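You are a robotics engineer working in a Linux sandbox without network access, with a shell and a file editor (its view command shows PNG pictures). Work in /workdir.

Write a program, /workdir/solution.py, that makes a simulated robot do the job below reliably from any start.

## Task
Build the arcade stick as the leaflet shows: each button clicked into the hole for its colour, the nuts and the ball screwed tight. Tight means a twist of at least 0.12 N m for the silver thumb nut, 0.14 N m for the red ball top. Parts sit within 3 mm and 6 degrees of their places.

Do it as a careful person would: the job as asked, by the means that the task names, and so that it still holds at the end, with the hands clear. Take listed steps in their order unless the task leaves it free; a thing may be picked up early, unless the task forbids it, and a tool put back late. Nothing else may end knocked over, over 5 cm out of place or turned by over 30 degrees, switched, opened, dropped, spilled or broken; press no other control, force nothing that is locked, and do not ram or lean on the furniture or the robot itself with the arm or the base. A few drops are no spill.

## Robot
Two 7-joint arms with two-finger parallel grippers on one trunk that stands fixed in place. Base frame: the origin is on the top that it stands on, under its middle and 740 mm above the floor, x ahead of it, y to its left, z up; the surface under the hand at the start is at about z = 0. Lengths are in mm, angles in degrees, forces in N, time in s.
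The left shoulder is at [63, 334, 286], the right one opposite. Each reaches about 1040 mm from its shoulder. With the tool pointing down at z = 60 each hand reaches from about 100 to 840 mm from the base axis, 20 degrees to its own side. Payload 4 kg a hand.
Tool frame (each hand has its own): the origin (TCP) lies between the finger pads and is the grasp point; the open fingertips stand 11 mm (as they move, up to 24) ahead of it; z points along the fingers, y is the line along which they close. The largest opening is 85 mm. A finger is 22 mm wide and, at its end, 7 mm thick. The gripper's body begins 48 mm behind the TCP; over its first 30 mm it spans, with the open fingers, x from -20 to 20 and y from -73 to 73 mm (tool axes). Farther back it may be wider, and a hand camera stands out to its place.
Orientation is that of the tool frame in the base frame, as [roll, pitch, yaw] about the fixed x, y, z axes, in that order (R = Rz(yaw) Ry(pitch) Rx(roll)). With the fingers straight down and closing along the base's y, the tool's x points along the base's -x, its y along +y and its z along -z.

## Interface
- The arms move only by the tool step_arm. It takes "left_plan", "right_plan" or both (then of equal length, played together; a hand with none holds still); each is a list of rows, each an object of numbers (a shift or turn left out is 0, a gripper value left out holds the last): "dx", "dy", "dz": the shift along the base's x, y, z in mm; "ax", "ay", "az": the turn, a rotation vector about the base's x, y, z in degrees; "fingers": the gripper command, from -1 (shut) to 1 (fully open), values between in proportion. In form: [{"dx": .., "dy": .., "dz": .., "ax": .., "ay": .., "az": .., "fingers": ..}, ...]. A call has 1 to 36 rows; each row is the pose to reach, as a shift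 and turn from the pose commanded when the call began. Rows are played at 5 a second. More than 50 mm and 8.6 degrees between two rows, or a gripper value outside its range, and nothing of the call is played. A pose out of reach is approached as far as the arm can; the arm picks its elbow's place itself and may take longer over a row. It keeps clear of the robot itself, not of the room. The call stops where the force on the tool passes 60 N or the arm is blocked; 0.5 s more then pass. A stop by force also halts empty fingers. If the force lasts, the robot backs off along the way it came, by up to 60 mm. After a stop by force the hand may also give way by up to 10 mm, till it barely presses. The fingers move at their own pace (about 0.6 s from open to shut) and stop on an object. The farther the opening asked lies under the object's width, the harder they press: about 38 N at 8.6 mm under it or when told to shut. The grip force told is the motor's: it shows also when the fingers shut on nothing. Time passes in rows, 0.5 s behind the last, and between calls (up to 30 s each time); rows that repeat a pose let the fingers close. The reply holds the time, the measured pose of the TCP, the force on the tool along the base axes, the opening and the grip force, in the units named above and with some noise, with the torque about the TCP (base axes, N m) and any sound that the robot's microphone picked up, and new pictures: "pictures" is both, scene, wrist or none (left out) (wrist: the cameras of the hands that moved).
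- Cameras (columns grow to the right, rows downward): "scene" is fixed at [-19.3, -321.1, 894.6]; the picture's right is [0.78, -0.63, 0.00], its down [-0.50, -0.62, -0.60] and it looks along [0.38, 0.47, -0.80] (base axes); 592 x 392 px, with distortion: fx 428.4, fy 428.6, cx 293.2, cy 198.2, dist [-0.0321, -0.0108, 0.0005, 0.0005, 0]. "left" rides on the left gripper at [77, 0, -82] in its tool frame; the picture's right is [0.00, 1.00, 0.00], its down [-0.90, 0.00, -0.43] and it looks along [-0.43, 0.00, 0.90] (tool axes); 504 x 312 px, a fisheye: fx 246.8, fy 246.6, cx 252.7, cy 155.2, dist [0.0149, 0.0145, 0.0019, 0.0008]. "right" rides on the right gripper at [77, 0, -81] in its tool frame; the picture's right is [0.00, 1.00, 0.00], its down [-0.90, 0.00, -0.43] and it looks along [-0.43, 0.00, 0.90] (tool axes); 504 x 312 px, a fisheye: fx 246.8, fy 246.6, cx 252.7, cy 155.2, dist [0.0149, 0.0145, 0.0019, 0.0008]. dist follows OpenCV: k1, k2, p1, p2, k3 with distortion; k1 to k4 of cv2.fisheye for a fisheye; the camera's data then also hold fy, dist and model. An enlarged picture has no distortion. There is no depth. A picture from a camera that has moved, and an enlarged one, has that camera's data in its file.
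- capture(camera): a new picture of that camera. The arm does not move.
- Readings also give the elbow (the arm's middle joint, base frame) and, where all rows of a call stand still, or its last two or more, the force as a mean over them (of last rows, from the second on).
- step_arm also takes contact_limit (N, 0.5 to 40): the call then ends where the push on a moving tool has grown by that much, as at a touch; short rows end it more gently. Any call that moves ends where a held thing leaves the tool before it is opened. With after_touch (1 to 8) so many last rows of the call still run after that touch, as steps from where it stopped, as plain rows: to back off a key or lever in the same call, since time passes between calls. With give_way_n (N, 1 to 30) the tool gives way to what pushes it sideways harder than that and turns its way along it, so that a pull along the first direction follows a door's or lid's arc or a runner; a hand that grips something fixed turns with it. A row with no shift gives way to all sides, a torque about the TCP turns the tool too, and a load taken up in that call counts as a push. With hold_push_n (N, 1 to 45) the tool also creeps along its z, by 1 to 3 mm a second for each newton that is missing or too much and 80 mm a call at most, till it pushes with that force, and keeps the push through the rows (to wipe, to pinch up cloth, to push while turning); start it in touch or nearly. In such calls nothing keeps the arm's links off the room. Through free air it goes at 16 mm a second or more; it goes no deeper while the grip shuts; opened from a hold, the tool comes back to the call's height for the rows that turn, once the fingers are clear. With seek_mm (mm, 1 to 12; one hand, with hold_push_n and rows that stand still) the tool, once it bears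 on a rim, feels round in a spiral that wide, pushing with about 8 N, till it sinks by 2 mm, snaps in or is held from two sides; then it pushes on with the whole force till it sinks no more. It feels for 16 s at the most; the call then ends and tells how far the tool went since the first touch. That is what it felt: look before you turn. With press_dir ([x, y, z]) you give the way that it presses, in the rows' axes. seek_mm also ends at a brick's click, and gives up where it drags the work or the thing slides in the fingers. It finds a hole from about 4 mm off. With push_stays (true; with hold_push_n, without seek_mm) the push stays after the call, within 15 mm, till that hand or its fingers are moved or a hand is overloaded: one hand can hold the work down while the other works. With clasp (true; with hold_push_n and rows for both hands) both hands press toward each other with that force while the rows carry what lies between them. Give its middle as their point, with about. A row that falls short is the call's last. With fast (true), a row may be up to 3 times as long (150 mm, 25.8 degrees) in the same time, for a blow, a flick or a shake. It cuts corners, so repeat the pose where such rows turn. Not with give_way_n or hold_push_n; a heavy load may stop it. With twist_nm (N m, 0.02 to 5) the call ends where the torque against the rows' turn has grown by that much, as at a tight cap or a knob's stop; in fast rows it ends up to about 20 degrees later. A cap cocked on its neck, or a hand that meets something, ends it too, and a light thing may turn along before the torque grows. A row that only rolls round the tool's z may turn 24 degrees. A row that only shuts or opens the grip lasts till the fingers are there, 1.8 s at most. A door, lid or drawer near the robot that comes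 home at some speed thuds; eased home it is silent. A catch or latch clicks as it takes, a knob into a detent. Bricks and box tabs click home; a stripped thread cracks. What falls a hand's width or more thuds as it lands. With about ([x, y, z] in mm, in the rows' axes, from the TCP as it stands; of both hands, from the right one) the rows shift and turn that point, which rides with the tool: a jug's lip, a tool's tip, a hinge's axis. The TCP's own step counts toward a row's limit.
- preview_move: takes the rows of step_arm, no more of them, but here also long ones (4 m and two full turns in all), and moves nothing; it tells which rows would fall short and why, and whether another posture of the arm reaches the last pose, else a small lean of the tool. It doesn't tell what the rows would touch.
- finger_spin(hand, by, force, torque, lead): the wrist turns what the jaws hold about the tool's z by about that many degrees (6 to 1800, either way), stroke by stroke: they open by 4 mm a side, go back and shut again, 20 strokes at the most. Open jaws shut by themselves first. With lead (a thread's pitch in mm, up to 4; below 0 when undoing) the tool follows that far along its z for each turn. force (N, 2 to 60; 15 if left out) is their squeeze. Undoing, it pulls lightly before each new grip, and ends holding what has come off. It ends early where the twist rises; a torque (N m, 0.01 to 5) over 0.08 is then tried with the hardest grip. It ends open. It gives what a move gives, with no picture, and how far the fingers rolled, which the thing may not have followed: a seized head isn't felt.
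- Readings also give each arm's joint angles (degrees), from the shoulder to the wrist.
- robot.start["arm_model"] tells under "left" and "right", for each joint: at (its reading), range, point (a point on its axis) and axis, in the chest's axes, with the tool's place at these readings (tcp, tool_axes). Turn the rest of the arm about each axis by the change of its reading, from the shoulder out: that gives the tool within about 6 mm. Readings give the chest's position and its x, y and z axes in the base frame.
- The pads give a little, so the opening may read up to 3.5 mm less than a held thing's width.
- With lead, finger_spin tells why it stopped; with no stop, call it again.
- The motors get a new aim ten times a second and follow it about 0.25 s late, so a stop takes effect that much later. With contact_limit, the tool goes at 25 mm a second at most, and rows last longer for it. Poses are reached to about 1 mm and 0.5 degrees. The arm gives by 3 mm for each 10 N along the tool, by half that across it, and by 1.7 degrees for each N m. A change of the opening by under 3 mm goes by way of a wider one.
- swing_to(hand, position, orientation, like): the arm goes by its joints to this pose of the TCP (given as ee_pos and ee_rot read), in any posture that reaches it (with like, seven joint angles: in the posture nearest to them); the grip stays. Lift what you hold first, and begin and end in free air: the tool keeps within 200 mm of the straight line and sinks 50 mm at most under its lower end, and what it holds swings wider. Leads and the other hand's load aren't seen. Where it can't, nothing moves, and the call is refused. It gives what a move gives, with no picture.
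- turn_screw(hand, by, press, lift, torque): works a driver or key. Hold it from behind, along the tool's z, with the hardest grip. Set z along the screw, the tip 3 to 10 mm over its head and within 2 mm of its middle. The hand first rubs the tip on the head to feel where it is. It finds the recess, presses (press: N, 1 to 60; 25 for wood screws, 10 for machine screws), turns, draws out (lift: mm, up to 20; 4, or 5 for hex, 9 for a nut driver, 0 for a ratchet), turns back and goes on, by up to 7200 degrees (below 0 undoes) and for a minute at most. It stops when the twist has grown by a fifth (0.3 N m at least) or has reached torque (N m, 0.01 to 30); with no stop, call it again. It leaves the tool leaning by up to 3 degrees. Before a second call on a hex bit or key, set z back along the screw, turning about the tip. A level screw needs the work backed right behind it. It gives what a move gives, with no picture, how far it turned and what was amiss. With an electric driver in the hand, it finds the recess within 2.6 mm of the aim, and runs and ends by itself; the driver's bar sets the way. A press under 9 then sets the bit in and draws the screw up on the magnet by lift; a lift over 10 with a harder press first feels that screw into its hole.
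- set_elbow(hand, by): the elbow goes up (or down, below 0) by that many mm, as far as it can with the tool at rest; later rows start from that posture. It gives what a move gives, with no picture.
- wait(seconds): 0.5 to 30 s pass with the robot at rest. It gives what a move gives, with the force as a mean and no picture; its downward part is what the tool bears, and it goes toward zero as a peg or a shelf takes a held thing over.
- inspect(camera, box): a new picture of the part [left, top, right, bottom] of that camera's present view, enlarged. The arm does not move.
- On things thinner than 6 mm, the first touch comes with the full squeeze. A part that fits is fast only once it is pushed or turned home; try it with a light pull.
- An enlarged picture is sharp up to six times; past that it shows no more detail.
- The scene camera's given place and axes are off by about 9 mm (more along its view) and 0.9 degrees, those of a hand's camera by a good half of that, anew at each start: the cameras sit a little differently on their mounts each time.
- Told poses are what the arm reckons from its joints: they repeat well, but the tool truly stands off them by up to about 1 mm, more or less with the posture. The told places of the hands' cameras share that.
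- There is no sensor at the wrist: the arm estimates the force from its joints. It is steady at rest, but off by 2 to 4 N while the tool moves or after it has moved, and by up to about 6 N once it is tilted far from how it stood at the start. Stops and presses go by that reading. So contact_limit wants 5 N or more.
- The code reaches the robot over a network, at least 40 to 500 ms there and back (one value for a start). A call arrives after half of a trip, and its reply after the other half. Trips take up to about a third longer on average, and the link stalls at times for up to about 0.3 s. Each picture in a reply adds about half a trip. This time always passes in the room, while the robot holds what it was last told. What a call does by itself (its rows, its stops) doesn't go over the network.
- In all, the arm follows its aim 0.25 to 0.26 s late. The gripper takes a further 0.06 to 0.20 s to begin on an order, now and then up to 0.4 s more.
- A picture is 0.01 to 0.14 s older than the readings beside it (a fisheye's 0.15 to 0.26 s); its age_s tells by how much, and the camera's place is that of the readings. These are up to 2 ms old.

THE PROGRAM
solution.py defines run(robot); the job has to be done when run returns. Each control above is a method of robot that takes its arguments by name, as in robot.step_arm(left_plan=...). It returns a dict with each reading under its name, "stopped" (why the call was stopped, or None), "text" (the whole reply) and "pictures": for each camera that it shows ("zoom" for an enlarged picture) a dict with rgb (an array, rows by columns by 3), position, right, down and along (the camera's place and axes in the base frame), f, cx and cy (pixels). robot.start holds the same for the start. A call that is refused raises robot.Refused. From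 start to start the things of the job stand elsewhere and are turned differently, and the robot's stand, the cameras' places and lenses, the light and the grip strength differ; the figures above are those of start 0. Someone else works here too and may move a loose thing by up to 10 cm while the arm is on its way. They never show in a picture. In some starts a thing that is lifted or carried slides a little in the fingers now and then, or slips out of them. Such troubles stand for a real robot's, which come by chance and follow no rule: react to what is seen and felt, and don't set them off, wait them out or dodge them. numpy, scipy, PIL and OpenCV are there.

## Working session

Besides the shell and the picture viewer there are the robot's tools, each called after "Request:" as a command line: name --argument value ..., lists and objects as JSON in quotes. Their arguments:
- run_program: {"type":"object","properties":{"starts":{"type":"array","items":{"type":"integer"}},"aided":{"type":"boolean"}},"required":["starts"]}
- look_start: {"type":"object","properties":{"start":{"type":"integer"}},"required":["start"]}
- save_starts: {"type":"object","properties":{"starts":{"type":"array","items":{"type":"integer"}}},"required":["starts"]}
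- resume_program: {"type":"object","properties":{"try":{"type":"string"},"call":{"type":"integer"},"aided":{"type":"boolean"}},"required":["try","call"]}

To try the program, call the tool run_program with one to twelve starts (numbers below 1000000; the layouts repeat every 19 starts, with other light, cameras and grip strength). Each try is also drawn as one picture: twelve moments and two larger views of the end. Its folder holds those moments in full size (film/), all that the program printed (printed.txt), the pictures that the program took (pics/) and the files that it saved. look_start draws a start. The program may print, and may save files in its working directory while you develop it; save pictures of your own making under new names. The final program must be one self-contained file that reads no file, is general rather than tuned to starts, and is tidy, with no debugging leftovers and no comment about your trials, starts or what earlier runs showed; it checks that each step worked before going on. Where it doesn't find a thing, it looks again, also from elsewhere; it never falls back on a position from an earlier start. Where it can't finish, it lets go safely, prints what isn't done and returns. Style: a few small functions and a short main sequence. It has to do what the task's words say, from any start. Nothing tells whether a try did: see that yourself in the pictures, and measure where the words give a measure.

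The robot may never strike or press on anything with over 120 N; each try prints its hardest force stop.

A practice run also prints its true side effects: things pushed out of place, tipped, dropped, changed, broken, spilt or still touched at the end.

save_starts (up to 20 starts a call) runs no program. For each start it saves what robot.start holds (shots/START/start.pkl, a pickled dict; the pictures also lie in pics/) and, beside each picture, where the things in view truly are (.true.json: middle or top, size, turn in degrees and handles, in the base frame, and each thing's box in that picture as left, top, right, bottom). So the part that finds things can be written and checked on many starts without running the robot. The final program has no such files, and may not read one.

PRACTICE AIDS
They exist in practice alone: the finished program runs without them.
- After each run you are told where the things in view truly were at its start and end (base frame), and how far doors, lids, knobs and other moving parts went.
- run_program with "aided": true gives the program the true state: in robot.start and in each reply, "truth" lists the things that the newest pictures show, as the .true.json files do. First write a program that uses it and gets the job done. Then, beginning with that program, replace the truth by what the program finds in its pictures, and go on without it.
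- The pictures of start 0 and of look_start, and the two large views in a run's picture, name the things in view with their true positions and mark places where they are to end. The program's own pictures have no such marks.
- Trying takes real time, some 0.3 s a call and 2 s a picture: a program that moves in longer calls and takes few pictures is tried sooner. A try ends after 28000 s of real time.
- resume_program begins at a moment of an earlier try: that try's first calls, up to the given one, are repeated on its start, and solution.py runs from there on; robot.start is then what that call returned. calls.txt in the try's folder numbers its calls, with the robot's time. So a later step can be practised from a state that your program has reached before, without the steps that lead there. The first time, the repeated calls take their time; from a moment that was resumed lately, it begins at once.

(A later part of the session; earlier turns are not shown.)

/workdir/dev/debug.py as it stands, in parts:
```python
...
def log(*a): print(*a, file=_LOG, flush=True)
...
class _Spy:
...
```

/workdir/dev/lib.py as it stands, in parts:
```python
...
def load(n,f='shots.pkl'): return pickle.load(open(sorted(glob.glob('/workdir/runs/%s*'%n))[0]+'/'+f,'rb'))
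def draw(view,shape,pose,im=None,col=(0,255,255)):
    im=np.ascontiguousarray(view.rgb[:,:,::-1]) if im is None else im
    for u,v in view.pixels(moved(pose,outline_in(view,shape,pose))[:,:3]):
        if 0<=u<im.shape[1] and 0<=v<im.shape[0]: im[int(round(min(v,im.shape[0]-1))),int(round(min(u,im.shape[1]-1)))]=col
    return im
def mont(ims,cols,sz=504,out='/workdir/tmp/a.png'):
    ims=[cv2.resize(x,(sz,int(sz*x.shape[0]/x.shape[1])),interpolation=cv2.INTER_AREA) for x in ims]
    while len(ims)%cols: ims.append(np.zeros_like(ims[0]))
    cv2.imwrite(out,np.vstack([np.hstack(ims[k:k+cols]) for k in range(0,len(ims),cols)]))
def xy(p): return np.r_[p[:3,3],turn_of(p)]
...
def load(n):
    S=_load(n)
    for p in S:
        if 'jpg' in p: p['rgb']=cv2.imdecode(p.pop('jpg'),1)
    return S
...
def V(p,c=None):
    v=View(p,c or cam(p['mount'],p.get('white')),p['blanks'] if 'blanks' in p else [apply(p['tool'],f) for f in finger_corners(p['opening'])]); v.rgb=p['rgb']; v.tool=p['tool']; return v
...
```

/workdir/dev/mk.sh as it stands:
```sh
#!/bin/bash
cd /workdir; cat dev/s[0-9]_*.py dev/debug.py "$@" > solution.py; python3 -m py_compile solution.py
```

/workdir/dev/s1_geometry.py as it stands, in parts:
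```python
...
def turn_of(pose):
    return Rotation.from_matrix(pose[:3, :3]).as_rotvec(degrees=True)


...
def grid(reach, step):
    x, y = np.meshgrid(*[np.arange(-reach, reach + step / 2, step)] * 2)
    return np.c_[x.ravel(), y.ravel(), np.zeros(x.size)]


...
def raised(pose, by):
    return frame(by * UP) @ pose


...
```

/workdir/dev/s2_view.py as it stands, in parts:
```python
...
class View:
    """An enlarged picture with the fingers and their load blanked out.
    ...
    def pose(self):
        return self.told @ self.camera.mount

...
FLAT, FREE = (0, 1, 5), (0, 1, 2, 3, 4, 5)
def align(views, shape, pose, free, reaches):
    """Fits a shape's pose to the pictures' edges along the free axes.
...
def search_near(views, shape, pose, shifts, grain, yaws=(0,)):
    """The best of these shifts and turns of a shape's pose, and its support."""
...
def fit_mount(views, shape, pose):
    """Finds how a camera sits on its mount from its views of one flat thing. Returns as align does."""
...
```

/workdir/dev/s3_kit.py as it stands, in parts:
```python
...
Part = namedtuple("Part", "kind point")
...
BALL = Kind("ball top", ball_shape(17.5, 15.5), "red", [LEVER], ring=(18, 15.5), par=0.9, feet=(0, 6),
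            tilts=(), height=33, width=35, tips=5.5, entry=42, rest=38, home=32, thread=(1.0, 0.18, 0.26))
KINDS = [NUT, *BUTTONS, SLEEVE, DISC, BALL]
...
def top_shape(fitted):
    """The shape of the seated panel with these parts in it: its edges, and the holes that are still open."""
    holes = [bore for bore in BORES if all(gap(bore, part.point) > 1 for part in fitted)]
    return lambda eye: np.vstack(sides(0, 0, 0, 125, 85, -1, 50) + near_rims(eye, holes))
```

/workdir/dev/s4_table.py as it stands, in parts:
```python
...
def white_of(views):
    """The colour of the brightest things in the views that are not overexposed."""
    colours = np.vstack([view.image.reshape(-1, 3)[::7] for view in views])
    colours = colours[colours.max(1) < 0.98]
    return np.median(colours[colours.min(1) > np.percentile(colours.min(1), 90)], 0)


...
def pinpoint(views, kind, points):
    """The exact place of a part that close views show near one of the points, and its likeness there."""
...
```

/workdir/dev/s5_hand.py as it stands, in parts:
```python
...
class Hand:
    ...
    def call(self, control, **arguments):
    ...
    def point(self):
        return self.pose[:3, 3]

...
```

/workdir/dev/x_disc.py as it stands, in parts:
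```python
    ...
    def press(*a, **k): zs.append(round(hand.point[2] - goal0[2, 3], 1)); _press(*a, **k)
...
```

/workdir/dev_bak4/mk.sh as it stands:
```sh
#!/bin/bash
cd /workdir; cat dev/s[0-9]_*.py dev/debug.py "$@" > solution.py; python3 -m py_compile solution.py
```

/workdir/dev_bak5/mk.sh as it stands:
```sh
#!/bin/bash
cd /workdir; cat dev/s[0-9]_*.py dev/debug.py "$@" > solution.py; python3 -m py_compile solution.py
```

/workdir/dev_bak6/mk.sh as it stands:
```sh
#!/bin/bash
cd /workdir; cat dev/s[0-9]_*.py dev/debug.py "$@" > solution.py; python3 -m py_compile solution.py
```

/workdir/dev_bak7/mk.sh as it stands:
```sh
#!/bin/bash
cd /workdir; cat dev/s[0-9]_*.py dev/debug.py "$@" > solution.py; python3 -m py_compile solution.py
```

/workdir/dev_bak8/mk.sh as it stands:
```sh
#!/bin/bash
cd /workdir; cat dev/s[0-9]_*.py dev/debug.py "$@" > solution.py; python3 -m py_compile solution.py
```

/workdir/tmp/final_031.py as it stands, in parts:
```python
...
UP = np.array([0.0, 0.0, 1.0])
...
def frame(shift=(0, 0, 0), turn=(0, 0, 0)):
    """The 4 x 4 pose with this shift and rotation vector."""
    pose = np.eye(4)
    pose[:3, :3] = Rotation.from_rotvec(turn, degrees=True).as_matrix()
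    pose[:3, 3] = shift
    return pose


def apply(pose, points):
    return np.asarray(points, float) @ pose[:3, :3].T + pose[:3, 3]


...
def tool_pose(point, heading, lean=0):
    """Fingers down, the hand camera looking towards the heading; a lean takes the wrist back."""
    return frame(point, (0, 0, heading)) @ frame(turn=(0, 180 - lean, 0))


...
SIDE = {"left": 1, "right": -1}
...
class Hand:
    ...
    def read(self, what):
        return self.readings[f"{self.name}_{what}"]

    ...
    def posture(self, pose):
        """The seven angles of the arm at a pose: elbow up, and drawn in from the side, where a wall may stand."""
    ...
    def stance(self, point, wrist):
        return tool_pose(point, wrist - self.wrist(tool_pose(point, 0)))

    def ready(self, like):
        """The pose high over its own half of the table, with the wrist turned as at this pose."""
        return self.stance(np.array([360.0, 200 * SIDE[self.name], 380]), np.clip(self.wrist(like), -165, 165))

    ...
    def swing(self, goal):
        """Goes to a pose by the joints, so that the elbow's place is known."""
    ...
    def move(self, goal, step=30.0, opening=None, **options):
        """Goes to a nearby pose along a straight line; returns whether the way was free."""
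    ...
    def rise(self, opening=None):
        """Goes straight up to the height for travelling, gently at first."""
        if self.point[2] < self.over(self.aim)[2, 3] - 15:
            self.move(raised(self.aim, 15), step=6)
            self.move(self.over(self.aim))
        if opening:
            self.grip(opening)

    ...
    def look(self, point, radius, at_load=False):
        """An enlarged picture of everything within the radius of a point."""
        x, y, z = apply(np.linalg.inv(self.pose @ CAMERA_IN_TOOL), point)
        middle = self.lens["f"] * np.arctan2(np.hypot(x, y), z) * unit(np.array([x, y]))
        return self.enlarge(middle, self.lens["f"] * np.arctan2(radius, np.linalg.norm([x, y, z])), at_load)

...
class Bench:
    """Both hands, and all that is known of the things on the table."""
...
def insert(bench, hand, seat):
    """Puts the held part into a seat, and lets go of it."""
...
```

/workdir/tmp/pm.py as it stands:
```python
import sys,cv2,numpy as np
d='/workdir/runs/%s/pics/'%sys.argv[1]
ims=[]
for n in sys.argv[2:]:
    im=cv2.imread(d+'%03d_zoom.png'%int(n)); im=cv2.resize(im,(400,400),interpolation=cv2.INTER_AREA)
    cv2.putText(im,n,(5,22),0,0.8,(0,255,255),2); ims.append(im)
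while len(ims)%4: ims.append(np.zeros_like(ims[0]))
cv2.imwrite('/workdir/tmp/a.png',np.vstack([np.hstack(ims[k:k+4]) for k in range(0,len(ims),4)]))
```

View /workdir/tmp/a.png

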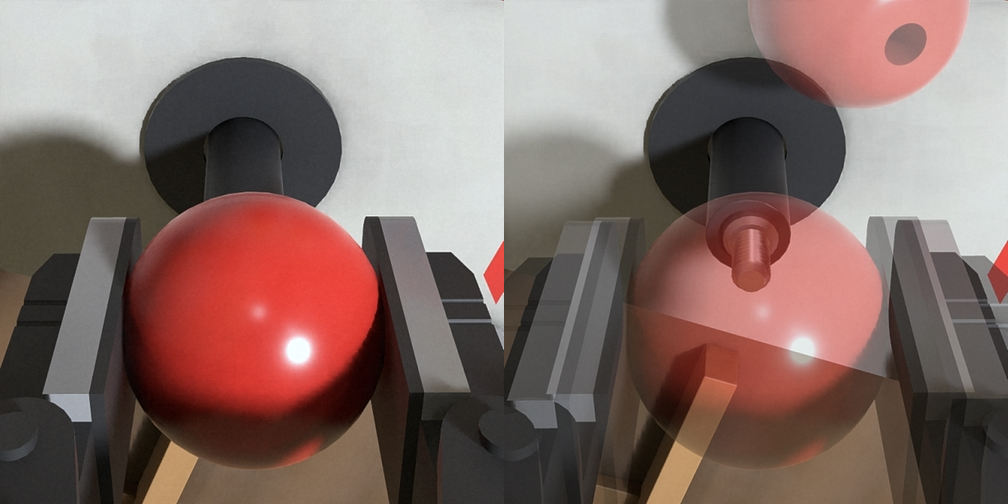

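```bash
cd /workdir; cat > dev/x_ball.py <<'E'

def show(h, tag):
    print(tag, h.name, h.read("ee_pos"), h.read("ee_rot"), h.read("force"), h.opening, h.read("joint angles"))

def run(robot):
    robot = _Spy(robot)
    bench = Bench(robot)
    left, right = bench.hands
    right.rise()
    right.swing(right.ready(right.pose)); show(right, "ready")
    left.swing(left.ready(left.stance(np.array([360., 200, 380]), 0))); show(left, "ready")
    def facing(hand, point, roll=0):
        side = SIDE[hand.name]
        return tool_pose(point, -70 * side, 75) @ frame(turn=roll * UP)
    for roll in (0, 180, 90):
        print(roll, [h.posture(facing(h, (480, 70 * SIDE[h.name], 300), roll)).round() for h in bench.hands])
    right.swing(facing(right, (480, -50, 300), 180)); show(right, "facing")
    left.swing(facing(left, (480, 70, 300), 180)); show(left, "facing")
    robot.capture(camera="left")
    left.look(apply(right.pose, (0, 0, 12)), 30)
    for k in range(3):
        right.move(right.aim @ frame(turn=(0, 25 * (1, -2, -1)[k], 0))); show(right, "turn")
        left.look(apply(right.pose, (0, 0, 12)), 30)
E
python3 - <<'E'
import sys,pickle,types,numpy as np
sys.path.insert(0,'/workdir/tmp')
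import final_031 as S, glob
st=pickle.load(open(glob.glob('/workdir/shots/*/start.pkl')[0],'rb'))
b=S.Bench(types.SimpleNamespace(start=st))
np.set_printoptions(suppress=True,precision=2)
for h in b.hands:
  for roll in (0,90,180,270):
    p=S.tool_pose((480,60*S.SIDE[h.name],300),-70*S.SIDE[h.name],75)@S.frame(turn=roll*S.UP)
    print(h.name,roll,p[:3,2],p[:3,0],h.posture(p).round())
E
```

```text
left 0 [ 0.33 -0.91 -0.26] [-0.09  0.24 -0.97] [  -5.   26.    9.  129. -100.   73.  -27.]
left 90 [ 0.33 -0.91 -0.26] [ 0.94  0.34 -0.  ] [  -5.   26.    9.  129. -100.   73.   63.]
left 180 [ 0.33 -0.91 -0.26] [ 0.09 -0.24  0.97] [  -5.   26.    9.  129. -100.   73.  153.]
left 270 [ 0.33 -0.91 -0.26] [-0.94 -0.34  0.  ] [  -5.   26.    9.  129. -100.   73. -117.]
right 0 [ 0.33  0.91 -0.26] [-0.09 -0.24 -0.97] [  5.  26.  -9. 129. 100.  73.  27.]
right 90 [ 0.33  0.91 -0.26] [-0.94  0.34 -0.  ] [  5.  26.  -9. 129. 100.  73. 117.]
right 180 [ 0.33  0.91 -0.26] [0.09 0.24 0.97] [   5.   26.   -9.  129.  100.   73. -153.]
right 270 [ 0.33  0.91 -0.26] [ 0.94 -0.34  0.  ] [  5.  26.  -9. 129. 100.  73. -63.]
```

```bash
cd /workdir; cat > dev/x_ball.py <<'E'

def show(h, tag):
    print(tag, h.name, h.read("ee_pos"), h.read("ee_rot"), h.read("force"), h.opening, h.read("joint angles"))

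def run(robot):
    robot = _Spy(robot)
    bench = Bench(robot)
    left, right = bench.hands
    try:
        right.rise()
        right.swing(right.ready(right.pose)); show(right, "ready")
        left.swing(left.ready(left.stance(np.array([360., 200, 380]), 0))); show(left, "ready")
        def facing(hand, away):
            side = SIDE[hand.name]
            return tool_pose((480, away * side, 320), -85 * side, 75)
        right.swing(facing(right, 50)); show(right, "facing")
        left.swing(facing(left, 50)); show(left, "facing")
        robot.capture(camera="left")
        left.look(apply(right.pose, (0, 0, 12)), 30)
        for k in range(3):
            right.move(right.aim @ frame(turn=(0, 30 * (1, -2, 1)[k], 0))); show(right, "turn")
            left.look(apply(right.pose, (0, 0, 12)), 30)
    except Exception:
        print(_tb.format_exc()[-500:])
    _pk.dump(_SHOTS, open('shots.pkl', 'wb'))
E
dev/mk.sh dev/x_ball.py; tail -5 solution.py
```

```text
            right.move(right.aim @ frame(turn=(0, 30 * (1, -2, 1)[k], 0))); show(right, "turn")
            left.look(apply(right.pose, (0, 0, 12)), 30)
    except Exception:
        print(_tb.format_exc()[-500:])
    _pk.dump(_SHOTS, open('shots.pkl', 'wb'))
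```

Request:
resume_program --try "031_start201" --call 893

```text
start 201: the program ran to its end; ended at 2334 s after 16 calls; force stops 0; side effects: stick ball is still touched; picture: runs/035_start201/film.png
truly, at the start (base frame, mm): arcade stick case middle [322.0, 144.0, 47.0], turned -90.0 degrees; button panel middle [377.0, 384.0, 16.0], turned 0.0 degrees; lever sleeve middle [444.0, -138.0, 21.0], turned -90.0 degrees; dust disc middle [512.0, -46.0, 15.0], turned -90.0 degrees; silver thumb nut middle [463.0, 259.0, 7.0], turned 20.0 degrees; silver thumb nut middle [508.0, 186.0, 7.0], turned 19.0 degrees; silver thumb nut middle [584.0, -147.0, 7.0], turned 170.0 degrees; silver thumb nut middle [500.0, 139.0, 7.0], turned 111.0 degrees; red arcade button middle [405.0, -90.0, 17.0], turned 40.0 degrees; red arcade button middle [180.0, 203.0, 17.0], turned -76.0 degrees; yellow arcade button middle [105.0, 32.0, 17.0], turned 62.0 degrees; yellow arcade button middle [639.0, -116.0, 17.0], turned 122.0 degrees; green arcade button middle [394.0, -32.0, 17.0], turned -86.0 degrees; green arcade button middle [210.0, -113.0, 17.0], turned -156.0 degrees; blue arcade button middle [318.0, -56.0, 17.0], turned 98.0 degrees; blue arcade button middle [149.0, -72.0, 17.0], turned 105.0 degrees
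truly, at the end (base frame, mm): arcade stick case middle [321.0, 141.0, 47.0], turned -90.0 degrees; button panel middle [322.0, 141.0, 50.0], turned -90.0 degrees; lever sleeve middle [313.0, 222.0, 61.0], turned 9.0 degrees; dust disc middle [313.0, 222.0, 53.0], turned -40.0 degrees; silver thumb nut middle [392.0, 253.0, 58.0], turned -3.0 degrees; silver thumb nut middle [250.0, 252.0, 58.0], turned 148.0 degrees; silver thumb nut middle [393.0, 31.0, 58.0], turned -131.0 degrees; silver thumb nut middle [251.0, 30.0, 58.0], turned -22.0 degrees; red arcade button middle [287.0, 161.0, 45.0], turned 71.0 degrees; red arcade button middle [328.0, 161.0, 45.0], turned -92.0 degrees; yellow arcade button middle [299.0, 121.0, 45.0], turned 43.0 degrees; yellow arcade button middle [340.0, 121.0, 45.0], turned 161.0 degrees; green arcade button middle [340.0, 81.0, 45.0], turned 63.0 degrees; green arcade button middle [299.0, 81.0, 45.0], turned 165.0 degrees; blue arcade button middle [335.0, 41.0, 45.0], turned 134.0 degrees; blue arcade button middle [294.0, 41.0, 45.0], turned 107.0 degrees
ready right [359.8, -200.8, 380.2] [180.0, 0.0, -111.2] [0.1, 0.8, -2.0] 34.3 [26.6, 1.6, 3.7, 91.4, -0.1, 87.0, -134.1]
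ready left [360.3, 200.0, 379.5] [-179.8, 0.1, -23.5] [0.6, 1.5, -0.9] 85.0 [23.4, 1.9, 0.0, 91.3, 0.2, 87.0, 0.1]
facing right [480.1, -50.5, 319.9] [179.8, 74.8, -95.3] [-2.1, 3.4, -1.5] 34.3 [4.5, 29.3, 9.9, 114.3, -84.5, 81.2, -37.4]
facing left [479.8, 49.9, 319.6] [179.6, 74.8, 94.4] [0.5, -0.6, 2.5] 85.0 [4.6, 29.4, 10.0, 114.1, -84.4, 81.4, -37.2]
turn right [480.3, -50.3, 320.0] [179.9, 44.9, -95.1] [-1.1, -0.5, -3.2] 34.3 [20.1, 17.7, 15.1, 100.7, -55.5, 65.1, -74.8]
turn right [480.2, -50.4, 320.3] [-0.4, 75.2, 84.3] [1.0, 0.3, -0.3] 34.3 [-4.1, 51.4, -1.7, 116.8, -95.0, 102.7, -12.0]
turn right [480.4, -50.1, 319.8] [-179.3, 74.8, -94.1] [-1.5, 1.9, -1.7] 34.3 [3.0, 29.4, 7.8, 114.0, -83.9, 80.4, -37.4]
```

```bash
cd /workdir; cp tmp/final_031.py solution.py; ls runs/035_start201/pics; python3 tmp/pm.py 035_start201 $(ls runs/035_start201/pics | grep zoom.png | cut -d_ -f1)
```

```text
960_left.json
960_left.png
961_right.json
961_right.png
968_left.json
968_left.png
969_zoom.json
969_zoom.png
971_zoom.json
971_zoom.png
973_zoom.json
973_zoom.png
975_zoom.json
975_zoom.png
```

View /workdir/tmp/a.png

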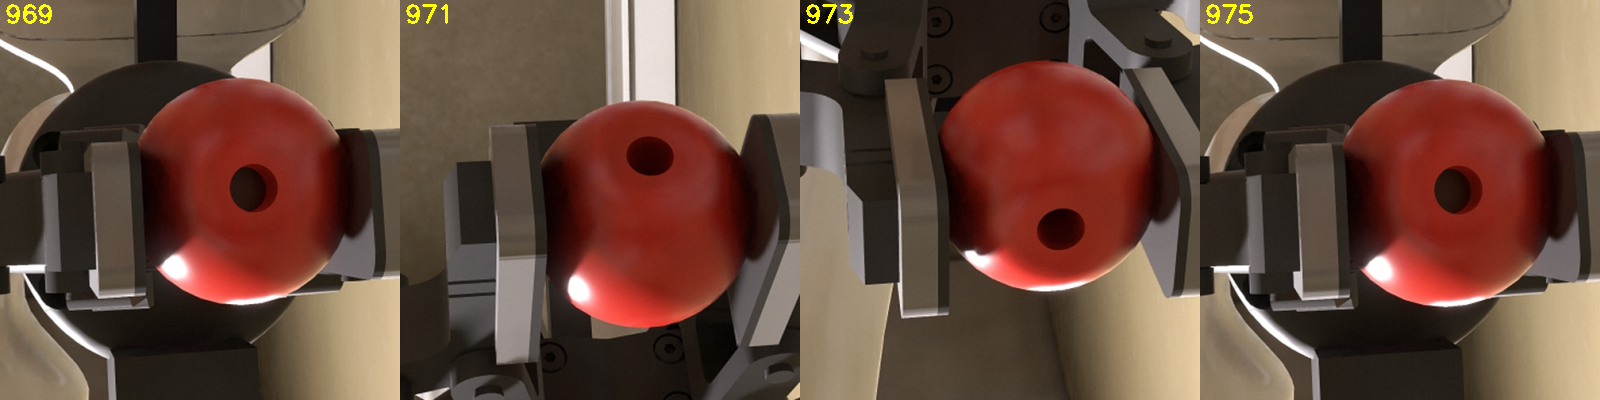

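```bash
cd /workdir; grep -h -o "^#[0-9]* [a-z<_]* .*pop.*" runs/028_start11[3-9]/log.txt | sed -E 's/ t [0-9.]+ .* j7 [-0-9]+//' | cut -c1-150 | head -12; cat > dev/x_ball.py <<'E'

def run(robot):
    robot = _Spy(robot)
    bench = Bench(robot)
    left, hand = bench.hands
    def tell(): 
        r = hand.readings
        return "z%.1f F%s%s" % (hand.point[2], np.round(hand.read("force")).astype(int).tolist(), " S" if r["stopped"] else "")
    try:
        base = hand.pose.copy(); base[:3, 3] = (312.5, 219.6, 118.2)
        hand.move(raised(base, -10), step=1.5, contact_limit=7); print("deeper", tell())
        hand.move(raised(base, 12), step=4); print("up", tell())
        for dx, dy in [(0, 0), (0, 0), (1.5, -0.6), (1.5, 1), (0, 1.5), (-1.5, 0), (0, -1.5), (1.5, -2), (3, -0.6), (3, 1.5), (0, 3), (-1.5, 1.5), (-1.5, -1.5), (0.7, 0), (0, 0.7), (-0.7, 0), (0, -0.7), (0, 0)]:
            goal = frame((dx, dy, 0)) @ base
            hand.move(raised(goal, 12), step=5)
            hand.move(raised(goal, -2), step=2.5, contact_limit=7); a = tell(); p = (hand.point - base[:3, 3])[:2].round(1)
            hand.press(7); b = tell()
            hand.move(raised(hand.aim, 131 - hand.point[2]), step=4)
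            print((dx, dy), p, a, "| press", b, "| up", tell())
    except Exception:
        print(_tb.format_exc()[-500:])
E
dev/mk.sh dev/x_ball.py
```

```text
#867 grip<release<insert l  {'heard': 'pop'}
```

Request:
resume_program --try "031_start201" --call 893

```text
start 201: the program ran to its end; ended at 2403 s after 76 calls; force stops 0; side effects: stick ball is still touched; picture: runs/036_start201/film.png
truly, at the start (base frame, mm): arcade stick case middle [322.0, 144.0, 47.0], turned -90.0 degrees; button panel middle [377.0, 384.0, 16.0], turned 0.0 degrees; lever sleeve middle [444.0, -138.0, 21.0], turned -90.0 degrees; dust disc middle [512.0, -46.0, 15.0], turned -90.0 degrees; silver thumb nut middle [463.0, 259.0, 7.0], turned 20.0 degrees; silver thumb nut middle [508.0, 186.0, 7.0], turned 19.0 degrees; silver thumb nut middle [584.0, -147.0, 7.0], turned 170.0 degrees; silver thumb nut middle [500.0, 139.0, 7.0], turned 111.0 degrees; red arcade button middle [405.0, -90.0, 17.0], turned 40.0 degrees; red arcade button middle [180.0, 203.0, 17.0], turned -76.0 degrees; yellow arcade button middle [105.0, 32.0, 17.0], turned 62.0 degrees; yellow arcade button middle [639.0, -116.0, 17.0], turned 122.0 degrees; green arcade button middle [394.0, -32.0, 17.0], turned -86.0 degrees; green arcade button middle [210.0, -113.0, 17.0], turned -156.0 degrees; blue arcade button middle [318.0, -56.0, 17.0], turned 98.0 degrees; blue arcade button middle [149.0, -72.0, 17.0], turned 105.0 degrees
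truly, at the end (base frame, mm): arcade stick case middle [321.0, 141.0, 47.0], turned -90.0 degrees; button panel middle [322.0, 141.0, 50.0], turned -90.0 degrees; lever sleeve middle [313.0, 222.0, 61.0], turned 9.0 degrees; dust disc middle [313.0, 222.0, 53.0], turned -40.0 degrees; silver thumb nut middle [392.0, 253.0, 58.0], turned -3.0 degrees; silver thumb nut middle [250.0, 252.0, 58.0], turned 148.0 degrees; silver thumb nut middle [393.0, 31.0, 58.0], turned -131.0 degrees; silver thumb nut middle [251.0, 30.0, 58.0], turned -22.0 degrees; red arcade button middle [287.0, 161.0, 45.0], turned 71.0 degrees; red arcade button middle [328.0, 161.0, 45.0], turned -92.0 degrees; yellow arcade button middle [299.0, 121.0, 45.0], turned 43.0 degrees; yellow arcade button middle [340.0, 121.0, 45.0], turned 161.0 degrees; green arcade button middle [340.0, 81.0, 45.0], turned 63.0 degrees; green arcade button middle [299.0, 81.0, 45.0], turned 165.0 degrees; blue arcade button middle [335.0, 41.0, 45.0], turned 134.0 degrees; blue arcade button middle [294.0, 41.0, 45.0], turned 107.0 degrees
deeper z116.3 F[-1, 0, -1] S
up z129.8 F[0, 1, -2]
(0, 0) [ 0.2 -0.2] z116.0 F[-2, -1, 1] | press z115.9 F[-2, -2, 6] | up z126.7 F[-2, 0, -2]
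(0, 0) [0.4 0.1] z115.9 F[0, 0, 0] | press z116.0 F[-1, -1, 6] | up z126.4 F[-2, -2, -1]
(1.5, -0.6) [ 1.3 -0.3] z116.0 F[-2, 2, 0] | press z115.9 F[-2, 2, 6] | up z125.9 F[-3, 0, -1]
(1.5, 1) [1.2 1. ] z116.1 F[-2, 1, -1] | press z115.9 F[-4, 0, 7] | up z125.7 F[-2, -1, -1]
(0, 1.5) [0.7 1.3] z116.1 F[-2, 0, 0] | press z116.1 F[-3, -2, 6] | up z126.6 F[-2, 1, -2]
(-1.5, 0) [-1.6  0.2] z115.9 F[-2, 0, 0] | press z115.9 F[-2, -2, 7] | up z125.6 F[-1, 0, 0]
(0, -1.5) [ 0.1 -1.7] z117.0 F[0, 1, -1] | press z116.0 F[-1, -1, 6] | up z125.9 F[-2, 0, -2]
(1.5, -2) [ 1.8 -1.8] z116.4 F[0, -1, -1] | press z116.1 F[-1, -4, 8] | up z125.9 F[-1, 0, -3]
(3, -0.6) [ 2.9 -0.6] z116.1 F[-1, 0, 0] | press z116.0 F[-2, -1, 7] | up z125.7 F[0, -1, -2]
(3, 1.5) [2.4 1.3] z116.3 F[-1, 0, 0] | press z115.9 F[-3, -1, 8] | up z125.0 F[0, 0, -1]
(0, 3) [0.1 2.9] z116.0 F[0, 0, 1] | press z115.9 F[-2, -1, 5] | up z127.2 F[0, -1, -3]
(-1.5, 1.5) [-1.7  1.2] z116.2 F[-2, 0, -1] | press z116.2 F[-2, -2, 8] | up z125.4 F[-1, 1, -1]
(-1.5, -1.5) [-1.3 -1.5] z116.0 F[-2, 1, -1] | press z115.8 F[-4, -2, 8] | up z126.0 F[-2, 0, -4]
(0.7, 0) [0.6 0. ] z116.2 F[0, 1, -1] | press z115.9 F[-2, -2, 6] | up z125.2 F[-1, 0, -1]
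(0, 0.7) [0.1 1.4] z116.1 F[-1, 0, 1] | press z116.0 F[-2, -1, 6] | up z127.4 F[-2, 1, -2]
(-0.7, 0) [-1.2  0.4] z116.1 F[0, -1, 3] | press z116.0 F[-2, -1, 5] | up z127.8 F[-2, 0, -2]
(0, -0.7) [ 0.2 -0.7] z116.3 F[-3, -1, -1] | press z115.9 F[-3, -3, 7] | up z125.8 F[-1, 2, -2]
(0, 0) [-0.3 -0.2] z116.0 F[1, 0, -1] | press z115.9 F[-1, -2, 8] | up z126.4 F[-1, 1, -2]
```

```bash
cd /workdir; cp tmp/final_031.py solution.py; grep -E "\{" runs/036_start201/log.txt | sed -E 's/ t [0-9.]+ .* j7 [-0-9]+//' | cut -c1-220 | head -40
```

```text
(no output)
```

```bash
cd /workdir; for s in 200 201 202 203 204 205 206 207 208 209 210 211; do if [ $s = 201 ]; then f=946_zoom.json; else f=$(ls runs/031_start$s/pics | grep zoom.json | sort -n | tail -8 | head -1); fi; echo $s $f $(cut -c1-45 runs/031_start$s/pics/$f); done; grep -h "pinpoint find_level" runs/02[68]_start*/log.txt | sed -E 's/ +/ /g' | awk '{print $3,$4,$(NF-2),$(NF-1),$NF}' | grep -E "ball|disc" | sort | tr '\n' ';'; cat dev/lib.py; for n in 939 942 946; do cat runs/031_start201/pics/${n}_zoom.json; echo; done
```

```text
200 983_zoom.json {"position": [446.5, -78.0, 157.9], "right":
201 946_zoom.json {"position": [514.3, -21.3, 157.1], "right":
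202 950_zoom.json {"position": [487.7, -171.7, 164.6], "right":
203 1021_zoom.json {"position": [445.3, -138.9, 163.5], "right":
204 986_zoom.json {"position": [420.9, -198.5, 163.6], "right":
205 984_zoom.json {"position": [383.2, 28.5, 157.4], "right": [
206 988_zoom.json {"position": [488.9, -172.5, 163.0], "right":
207 966_zoom.json {"position": [37.8, -173.4, 140.2], "right":
208 991_zoom.json {"position": [416.0, -94.2, 163.7], "right":
209 967_zoom.json {"position": [468.2, -44.0, 163.9], "right":
210 959_zoom.json {"position": [492.1, -117.9, 157.2], "right":
211 1001_zoom.json {"position": [431.9, -22.0, 158.3], "right":
ball top 0. ] s1.05;ball top 0. ] s1.05;ball top 0. ] s1.06;ball top 0. ] s1.06;ball top 0. ] s1.06;ball top 0. ] s1.07;ball top 0. ] s1.07;ball top 0. ] s1.08;ball top 0. ] s1.08;ball top 0. ] s1.08;ball top 0. ] s1.08;ball top 6. ] s0.99;ball top 6. ] s1.01;ball top 6. ] s1.01;ball top 6. ] s1.03;ball top 6. ] s1.04;ball top 6. ] s1.04;ball top 6. ] s1.05;ball top 6. ] s1.05;ball top 6. ] s1.05;ball top 6. ] s1.05;dust disc 14. ] s0.40;dust disc 14. ] s0.45;dust disc 14. ] s0.90;dust disc 14. ] s1.07;dust disc 14. ] s1.13;dust disc 14. ] s1.13;dust disc 14. ] s1.13;dust disc 14. ] s1.14;dust disc 14. ] s1.14;dust disc 14. ] s1.16;dust disc 14. ] s1.16;dust disc 14. ] s1.17;dust disc 14. ] s1.17;dust disc 14. ] s1.17;dust disc 14. ] s1.17;dust disc 14. ] s1.18;dust disc 14. ] s1.18;dust disc 14. ] s1.18;dust disc 14. ] s1.19;dust disc 14. ] s1.21;dust disc 14. ] s1.21;dust disc 14. ] s1.22;dust disc 14. ] s1.22;dust disc 14. ] s1.22;import glob, pickle, sys
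for f in sorted(glob.glob('/workdir/dev/s[0-9]_*.py')): exec(compile(open(f).read(), f, 'exec'))
np.set_printoptions(suppress=True,linewidth=200,precision=2)
def load(n,f='shots.pkl'): return pickle.load(open(sorted(glob.glob('/workdir/runs/%s*'%n))[0]+'/'+f,'rb'))
def draw(view,shape,pose,im=None,col=(0,255,255)):
    im=np.ascontiguousarray(view.rgb[:,:,::-1]) if im is None else im
    for u,v in view.pixels(moved(pose,outline_in(view,shape,pose))[:,:3]):
        if 0<=u<im.shape[1] and 0<=v<im.shape[0]: im[int(round(min(v,im.shape[0]-1))),int(round(min(u,im.shape[1]-1)))]=col
    return im
def mont(ims,cols,sz=504,out='/workdir/tmp/a.png'):
    ims=[cv2.resize(x,(sz,int(sz*x.shape[0]/x.shape[1])),interpolation=cv2.INTER_AREA) for x in ims]
    while len(ims)%cols: ims.append(np.zeros_like(ims[0]))
    cv2.imwrite(out,np.vstack([np.hstack(ims[k:k+cols]) for k in range(0,len(ims),cols)]))
def xy(p): return np.r_[p[:3,3],turn_of(p)]
_load=load
def load(n):
    S=_load(n)
    for p in S:
        if 'jpg' in p: p['rgb']=cv2.imdecode(p.pop('jpg'),1)
    return S
def cam(m=None,w=None): return SimpleNamespace(mount=np.eye(4) if m is None else m,white=np.ones(3,np.float32) if w is None else w)
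def V(p,c=None):
    v=View(p,c or cam(p['mount'],p.get('white')),p['blanks'] if 'blanks' in p else [apply(p['tool'],f) for f in finger_corners(p['opening'])]); v.rgb=p['rgb']; v.tool=p['tool']; return v
import json,time
def truth(k):
    T=[]
    for f in glob.glob(f'/workdir/shots/{k%19}/pics/*.true.json'):
        for t in json.load(open(f))['things']:
            if not any(t['name']==u['name'] and t['centre']==u['centre'] for u in T): T.append(t)
    return T
{"position": [573.1, -166.3, 254.4], "right": [-0.5749, -0.8182, 0.0055], "down": [-0.7358, 0.5199, 0.4339], "along": [-0.3579, 0.2454, -0.901], "f": 1214.1, "cx": 363.1, "cy": 347.6, "age_s": 0.203}
{"position": [513.3, -19.6, 253.7], "right": [0.999, -0.0452, -0.0025], "down": [-0.0397, -0.9014, 0.4312], "along": [-0.0218, -0.4307, -0.9022], "f": 1185.0, "cx": 250.3, "cy": 405.5, "age_s": 0.216}
{"position": [514.3, -21.3, 157.1], "right": [0.999, -0.0458, -0.002], "down": [-0.0406, -0.9019, 0.4301], "along": [-0.0215, -0.4296, -0.9028], "f": 1090.7, "cx": 252.6, "cy": 191.4, "age_s": 0.206}
```

```bash
cd /workdir; ls runs/031_start201/pics | grep png | sort -n | head -32 | tr '\n' ' '; cat > tmp/lv.py <<'E'
exec(open('/workdir/dev/lib.py').read())
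def P(run,n):
    d='/workdir/runs/%s/pics/%03d_zoom'%(run,n); j=json.load(open(d+'.json')); j['rgb']=cv2.imread(d+'.png')[:,:,::-1].copy(); return j
def VV(j,c):
    v=View(j,c,[]); v.rgb=j['rgb']; return v
def nums(run): return sorted(int(f.split('/')[-1].split('_')[0]) for f in glob.glob('/workdir/runs/%s/pics/*_zoom.png'%run))
E
python3 - <<'E'
exec(open('/workdir/tmp/lv.py').read())
for n in nums('031_start201')[:34]:
    j=P('031_start201',n); print(n,j['position'],j['rgb'].shape)
E
```

```text
000_left.png 000_right.png 000_scene.png 007_zoom.png 009_zoom.png 012_zoom.png 014_zoom.png 017_zoom.png 019_zoom.png 026_zoom.png 028_zoom.png 031_zoom.png 033_zoom.png 035_zoom.png 038_zoom.png 041_zoom.png 043_zoom.png 046_zoom.png 048_zoom.png 051_zoom.png 053_zoom.png 058_zoom.png 066_zoom.png 069_zoom.png 073_zoom.png 085_zoom.png 088_zoom.png 090_zoom.png 093_zoom.png 098_zoom.png 111_zoom.png 112_zoom.png 7 [480.1, 56.6, 451.9] (504, 504, 3)
9 [268.6, 56.1, 452.7] (504, 504, 3)
12 [326.8, 50.0, 451.7] (504, 504, 3)
14 [326.9, -130.8, 451.8] (504, 504, 3)
17 [329.7, -247.0, 452.1] (504, 504, 3)
19 [519.5, -246.6, 452.0] (504, 504, 3)
26 [327.1, 129.5, 452.2] (504, 504, 3)
28 [337.7, -40.6, 451.2] (504, 504, 3)
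31 [269.8, -17.7, 452.3] (504, 504, 3)
33 [480.5, -17.5, 451.7] (504, 504, 3)
35 [470.1, 223.4, 452.1] (504, 504, 3)
38 [259.3, 222.5, 451.7] (504, 504, 3)
41 [302.2, 309.3, 299.4] (504, 504, 3)
43 [498.6, 362.8, 240.0] (504, 504, 3)
46 [367.6, 442.8, 300.3] (504, 504, 3)
48 [385.4, 451.9, 250.0] (504, 504, 3)
51 [395.9, 102.5, 314.4] (504, 504, 3)
53 [294.5, 43.4, 334.5] (504, 504, 3)
58 [438.1, 327.6, 157.8] (504, 504, 3)
66 [266.9, 80.8, 251.6] (504, 504, 3)
69 [267.2, 82.9, 170.5] (504, 504, 3)
73 [267.9, 81.0, 146.5] (504, 504, 3)
85 [321.8, 95.7, 333.8] (504, 504, 3)
88 [453.7, 170.8, 273.9] (504, 504, 3)
90 [257.0, 218.4, 334.3] (504, 504, 3)
93 [309.8, 168.3, 283.9] (504, 504, 3)
98 [420.4, 227.4, 137.3] (504, 504, 3)
111 [315.5, 182.5, 233.9] (504, 504, 3)
112 [315.5, 182.5, 234.0] (504, 504, 3)
120 [314.5, 179.8, 232.9] (504, 504, 3)
121 [314.5, 179.8, 232.9] (504, 504, 3)
125 [476.2, 180.9, 153.7] (504, 504, 3)
134 [411.1, 179.4, 252.1] (504, 504, 3)
135 [411.1, 179.3, 251.9] (504, 504, 3)
```

```bash
cd /workdir; cat > tmp/lv2.py <<'E'
exec(open('/workdir/tmp/lv.py').read())
run='031_start201'
c=cam()
vs=[VV(P(run,n),c) for n in (85,88,90,93)]
c.white=white_of([VV(P(run,n),c) for n in (7,9,12,14,17,19)])
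panel,q=fit_mount(vs,panel_shape,frame((321.5,143,52),(0,0,-90)))
print(xy(panel),q,xy(c.mount))
vs=[VV(P(run,n),c) for n in (939,942)]
ims=[]
for x,y in ((512,-86),(510,-88),(514,-84),(512,-92)):
  for z in (0,6):
    pose,s=search_near(vs,BALL.shape,frame((x,y,z)),grid(8,1),0.8)
    p2,q2=align(vs,BALL.shape,pose,(0,1),(2,1,0.7))
    print((x,y,z),pose[:3,3],round(s,2),'->',p2[:3,3],round(q2,2),pinpoint(vs,BALL,[(x,y,z)]))
    if (x,y)==(512,-86): ims+=[draw(v,BALL.shape,p2) for v in vs]
print(align(vs,BALL.shape,p2,(0,1,2),(3,2,1,0.7))[0][:3,3])
mont(ims,4,400)
E
python3 tmp/lv2.py
```

```text
[321.52 143.2   52.     0.     0.   -89.74] 0.9954904171364148 [-0.91 -3.63 -4.52 -0.32  0.09  0.12]
(512, -86, 0) [511. -94.   0.] 0.43 -> [511.2  -95.92   0.  ] 0.28 (array([511.2 , -95.92,   0.  ]), np.float64(0.5240854062045414))
(512, -86, 6) [511. -94.   6.] 0.51 -> [511.21 -96.12   6.  ] 0.59 (array([511.21, -96.12,   6.  ]), np.float64(0.8436359418212098))
(510, -88, 0) [509. -96.   0.] 0.67 -> [508.97 -97.05   0.  ] 0.49 (array([508.97, -97.05,   0.  ]), np.float64(0.8393142709203082))
(510, -88, 6) [511. -96.   6.] 0.71 -> [511.18 -96.11   6.  ] 0.57 (array([511.18, -96.11,   6.  ]), np.float64(0.8430066369423564))
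(514, -84, 0) [512. -92.   0.] 0.37 -> [512.26 -92.47   0.  ] 0.25 (array([512.26, -92.47,   0.  ]), np.float64(0.30916389742958894))
(514, -84, 6) [513. -92.   6.] 0.34 -> [513.15 -93.36   6.  ] 0.22 (array([513.15, -93.36,   6.  ]), np.float64(0.3434085752397595))
(512, -92, 0) [510. -98.   0.] 0.81 -> [510.86 -98.33   0.  ] 0.42 (array([510.86, -98.33,   0.  ]), np.float64(0.8424411839181901))
(512, -92, 6) [511. -97.   6.] 0.77 -> [511.17 -96.11   6.  ] 0.6 (array([511.17, -96.11,   6.  ]), np.float64(0.842861758693127))
[511.08 -97.25   3.12]
```

View /workdir/tmp/a.png

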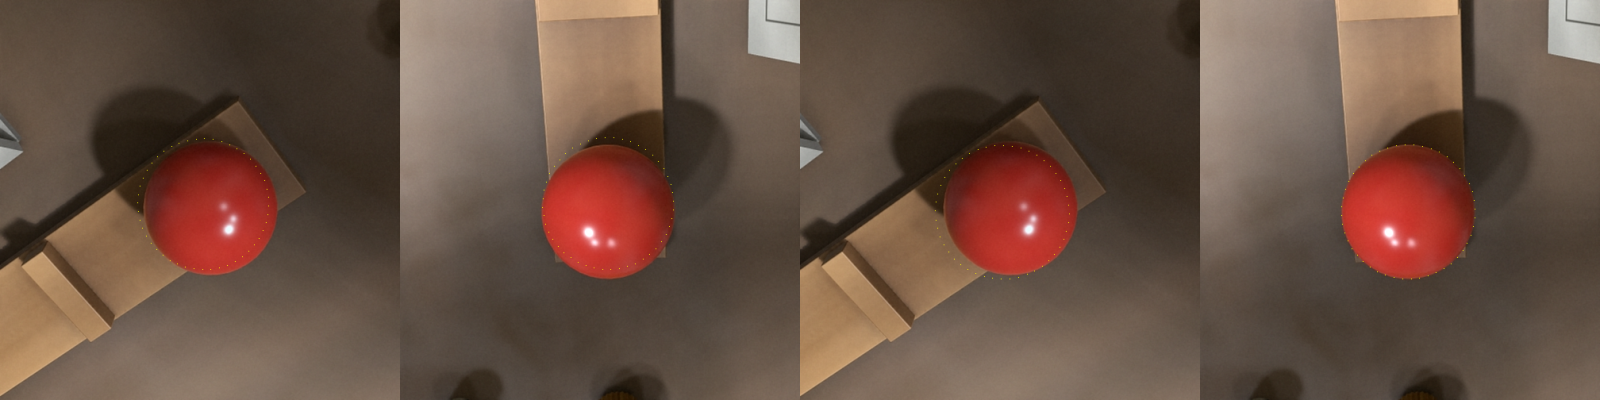

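```bash
cd /workdir; cat > dev/x_ball.py <<'E'

def run(robot):
    robot = _Spy(robot)
    bench = Bench(robot)
    left, hand = bench.hands
    try:
        hand.rise()
        hand.camera.mount = frame((-0.91, -3.63, -4.52), (-0.32, 0.09, 0.12))
        case = frame((321.5, 141, 52), (0, 0, -90))
        shape = top_shape([Part(k, np.array([*s, 0.])) for k in KINDS for s in k.seats])
        target = apply(case, (40, 0, 0))
        def fit_(view): 
            p, q = align([view], shape, case, FLAT, (4, 3, 2, 1, 1)); return np.r_[apply(p, (40, 0, 0))[:2] - target[:2], turn_of(p)[2] + 90, q].round(2)
        for via, w0, w1 in (((312, 220, 200), -130, -60), ((420, -50, 200), 150, 60), ((420, -50, 200), -60, -60), ((300, 20, 260), 60, -60), ((450, 100, 240), 0, 0), ((360, -200, 380), -100, 100), ((330, 60, 240), 60, 60)):
            hand.swing(hand.stance(np.array(via, float), w0))
            hand.swing(hand.stance(target + (0, 0, 190), w1)); t = hand.readings["time"]; p0 = hand.pose
            a = hand.look(target, 140)
            hand.call("wait", seconds=0.5)
            b = hand.look(target, 140)
            hand.call("wait", seconds=1)
            c = hand.look(target, 140)
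            print(via, w0, w1, "at once", fit_(a), "0.5", fit_(b), "1.5", fit_(c), "moved", xy(np.linalg.inv(p0) @ hand.pose))
    except Exception:
        print(_tb.format_exc()[-500:])
E
dev/mk.sh dev/x_ball.py
cat > tmp/lv3.py <<'E'
exec(open('/workdir/dev/lib.py').read())
import re
from multiprocessing import Pool
def one(d):
    run=d.split('/')[-1]; L=open(d+'/log.txt').read().split('\n'); S=load(run); out=[]
    for i,l in enumerate(L):
        m=re.match(r'\s+pinpoint find_level\S* (.*?) \[(.*?)\] s([\d.]+)',l)
        if not m or float(m[3])<0.65: continue
        kind=[k for k in KINDS if k.name==m[1]][0]; p=np.array(m[2].split(),float)
        sh=[int(re.match(r'#\d+ shot (\d+)',x)[1]) for x in L[max(0,i-8):i] if re.match(r'#\d+ shot',x)][-2:]
        vs=[V(S[k]) for k in (*sh,sh[-1]+1)]
        zs=[]
        for v in vs:
            g=search_near([v],kind.shape,frame(p),grid(4,1),0.8)[0]
            r,q=align([v],kind.shape,g,(0,1,2),(2,1,0.7,0.7)); zs.append(r[2,3]-p[2])
        r2=align(vs[:2],kind.shape,frame(p),(0,1,2),(2,1,0.7))[0]; r3=align(vs,kind.shape,frame(p),(0,1,2),(2,1,0.7))[0]
        out.append((kind.name,run[-3:],p[2],np.round(zs,1),round(r2[2,3]-p[2],1),round(r3[2,3]-p[2],1)))
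    return out
with Pool(6) as pool: R=sum(pool.map(one,sorted(glob.glob('/workdir/runs/02[68]_start*'))),[])
for r in sorted(R,key=lambda r:r[0]):
    if r[0]!='dust disc': print(*r)
E
nohup python3 tmp/lv3.py > tmp/lv3.txt 2>&1 &
```

```text
(no output)
```

Request:
resume_program --try "031_start201" --call 893

```text
start 201: the program ran to its end; ended at 2400 s after 53 calls; force stops 0; side effects: stick ball is still touched; picture: runs/037_start201/film.png
truly, at the start (base frame, mm): arcade stick case middle [322.0, 144.0, 47.0], turned -90.0 degrees; button panel middle [377.0, 384.0, 16.0], turned 0.0 degrees; lever sleeve middle [444.0, -138.0, 21.0], turned -90.0 degrees; dust disc middle [512.0, -46.0, 15.0], turned -90.0 degrees; silver thumb nut middle [463.0, 259.0, 7.0], turned 20.0 degrees; silver thumb nut middle [508.0, 186.0, 7.0], turned 19.0 degrees; silver thumb nut middle [584.0, -147.0, 7.0], turned 170.0 degrees; silver thumb nut middle [500.0, 139.0, 7.0], turned 111.0 degrees; red arcade button middle [405.0, -90.0, 17.0], turned 40.0 degrees; red arcade button middle [180.0, 203.0, 17.0], turned -76.0 degrees; yellow arcade button middle [105.0, 32.0, 17.0], turned 62.0 degrees; yellow arcade button middle [639.0, -116.0, 17.0], turned 122.0 degrees; green arcade button middle [394.0, -32.0, 17.0], turned -86.0 degrees; green arcade button middle [210.0, -113.0, 17.0], turned -156.0 degrees; blue arcade button middle [318.0, -56.0, 17.0], turned 98.0 degrees; blue arcade button middle [149.0, -72.0, 17.0], turned 105.0 degrees
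truly, at the end (base frame, mm): arcade stick case middle [321.0, 141.0, 47.0], turned -90.0 degrees; button panel middle [322.0, 141.0, 50.0], turned -90.0 degrees; lever sleeve middle [313.0, 222.0, 61.0], turned 9.0 degrees; dust disc middle [313.0, 222.0, 53.0], turned -40.0 degrees; silver thumb nut middle [392.0, 253.0, 58.0], turned -3.0 degrees; silver thumb nut middle [250.0, 252.0, 58.0], turned 148.0 degrees; silver thumb nut middle [393.0, 31.0, 58.0], turned -131.0 degrees; silver thumb nut middle [251.0, 30.0, 58.0], turned -22.0 degrees; red arcade button middle [287.0, 161.0, 45.0], turned 71.0 degrees; red arcade button middle [328.0, 161.0, 45.0], turned -92.0 degrees; yellow arcade button middle [299.0, 121.0, 45.0], turned 43.0 degrees; yellow arcade button middle [340.0, 121.0, 45.0], turned 161.0 degrees; green arcade button middle [340.0, 81.0, 45.0], turned 63.0 degrees; green arcade button middle [299.0, 81.0, 45.0], turned 165.0 degrees; blue arcade button middle [335.0, 41.0, 45.0], turned 134.0 degrees; blue arcade button middle [294.0, 41.0, 45.0], turned 107.0 degrees
(312, 220, 200) -130 -60 at once [-0.35  0.06  0.56  0.94] 0.5 [-0.29  0.06  0.54  0.94] 1.5 [-0.28  0.05  0.54  0.94] moved [-0.  -0.1  0.2 -0.   0.  -0. ]
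(420, -50, 200) 150 60 at once [-0.37  0.57  0.49  0.91] 0.5 [-0.2   0.47  0.49  0.89] 1.5 [-0.2   0.48  0.48  0.91] moved [-0.09 -0.05  0.2  -0.    0.   -0.1 ]
(420, -50, 200) -60 -60 at once [-0.7   0.49  0.52  0.94] 0.5 [-0.09 -0.27  0.52  0.94] 1.5 [-0.08 -0.21  0.52  0.94] moved [ 0.31  0.39 -0.1   0.1  -0.    0.  ]
(300, 20, 260) 60 -60 at once [-0.17 -0.24  0.56  0.94] 0.5 [-0.12 -0.26  0.54  0.94] 1.5 [-0.12 -0.3   0.53  0.93] moved [-0.1  0.   0.   0.   0.   0. ]
(450, 100, 240) 0 0 at once [-0.71  0.14  0.44  0.9 ] 0.5 [-0.07  0.24  0.47  0.9 ] 1.5 [-0.03  0.25  0.48  0.89] moved [ 0.43  0.32 -0.1  -0.   -0.    0.1 ]
(360, -200, 380) -100 100 at once [-0.49  0.6   0.45  0.94] 0.5 [-0.56  0.65  0.46  0.92] 1.5 [-0.56  0.65  0.45  0.92] moved [-0.09  0.04 -0.2   0.    0.   -0.  ]
(330, 60, 240) 60 60 at once [-0.36  0.68  0.45  0.9 ] 0.5 [-0.13  0.42  0.5   0.92] 1.5 [-0.13  0.43  0.5   0.9 ] moved [-0.51 -0.74 -0.4   0.    0.    0.  ]
```

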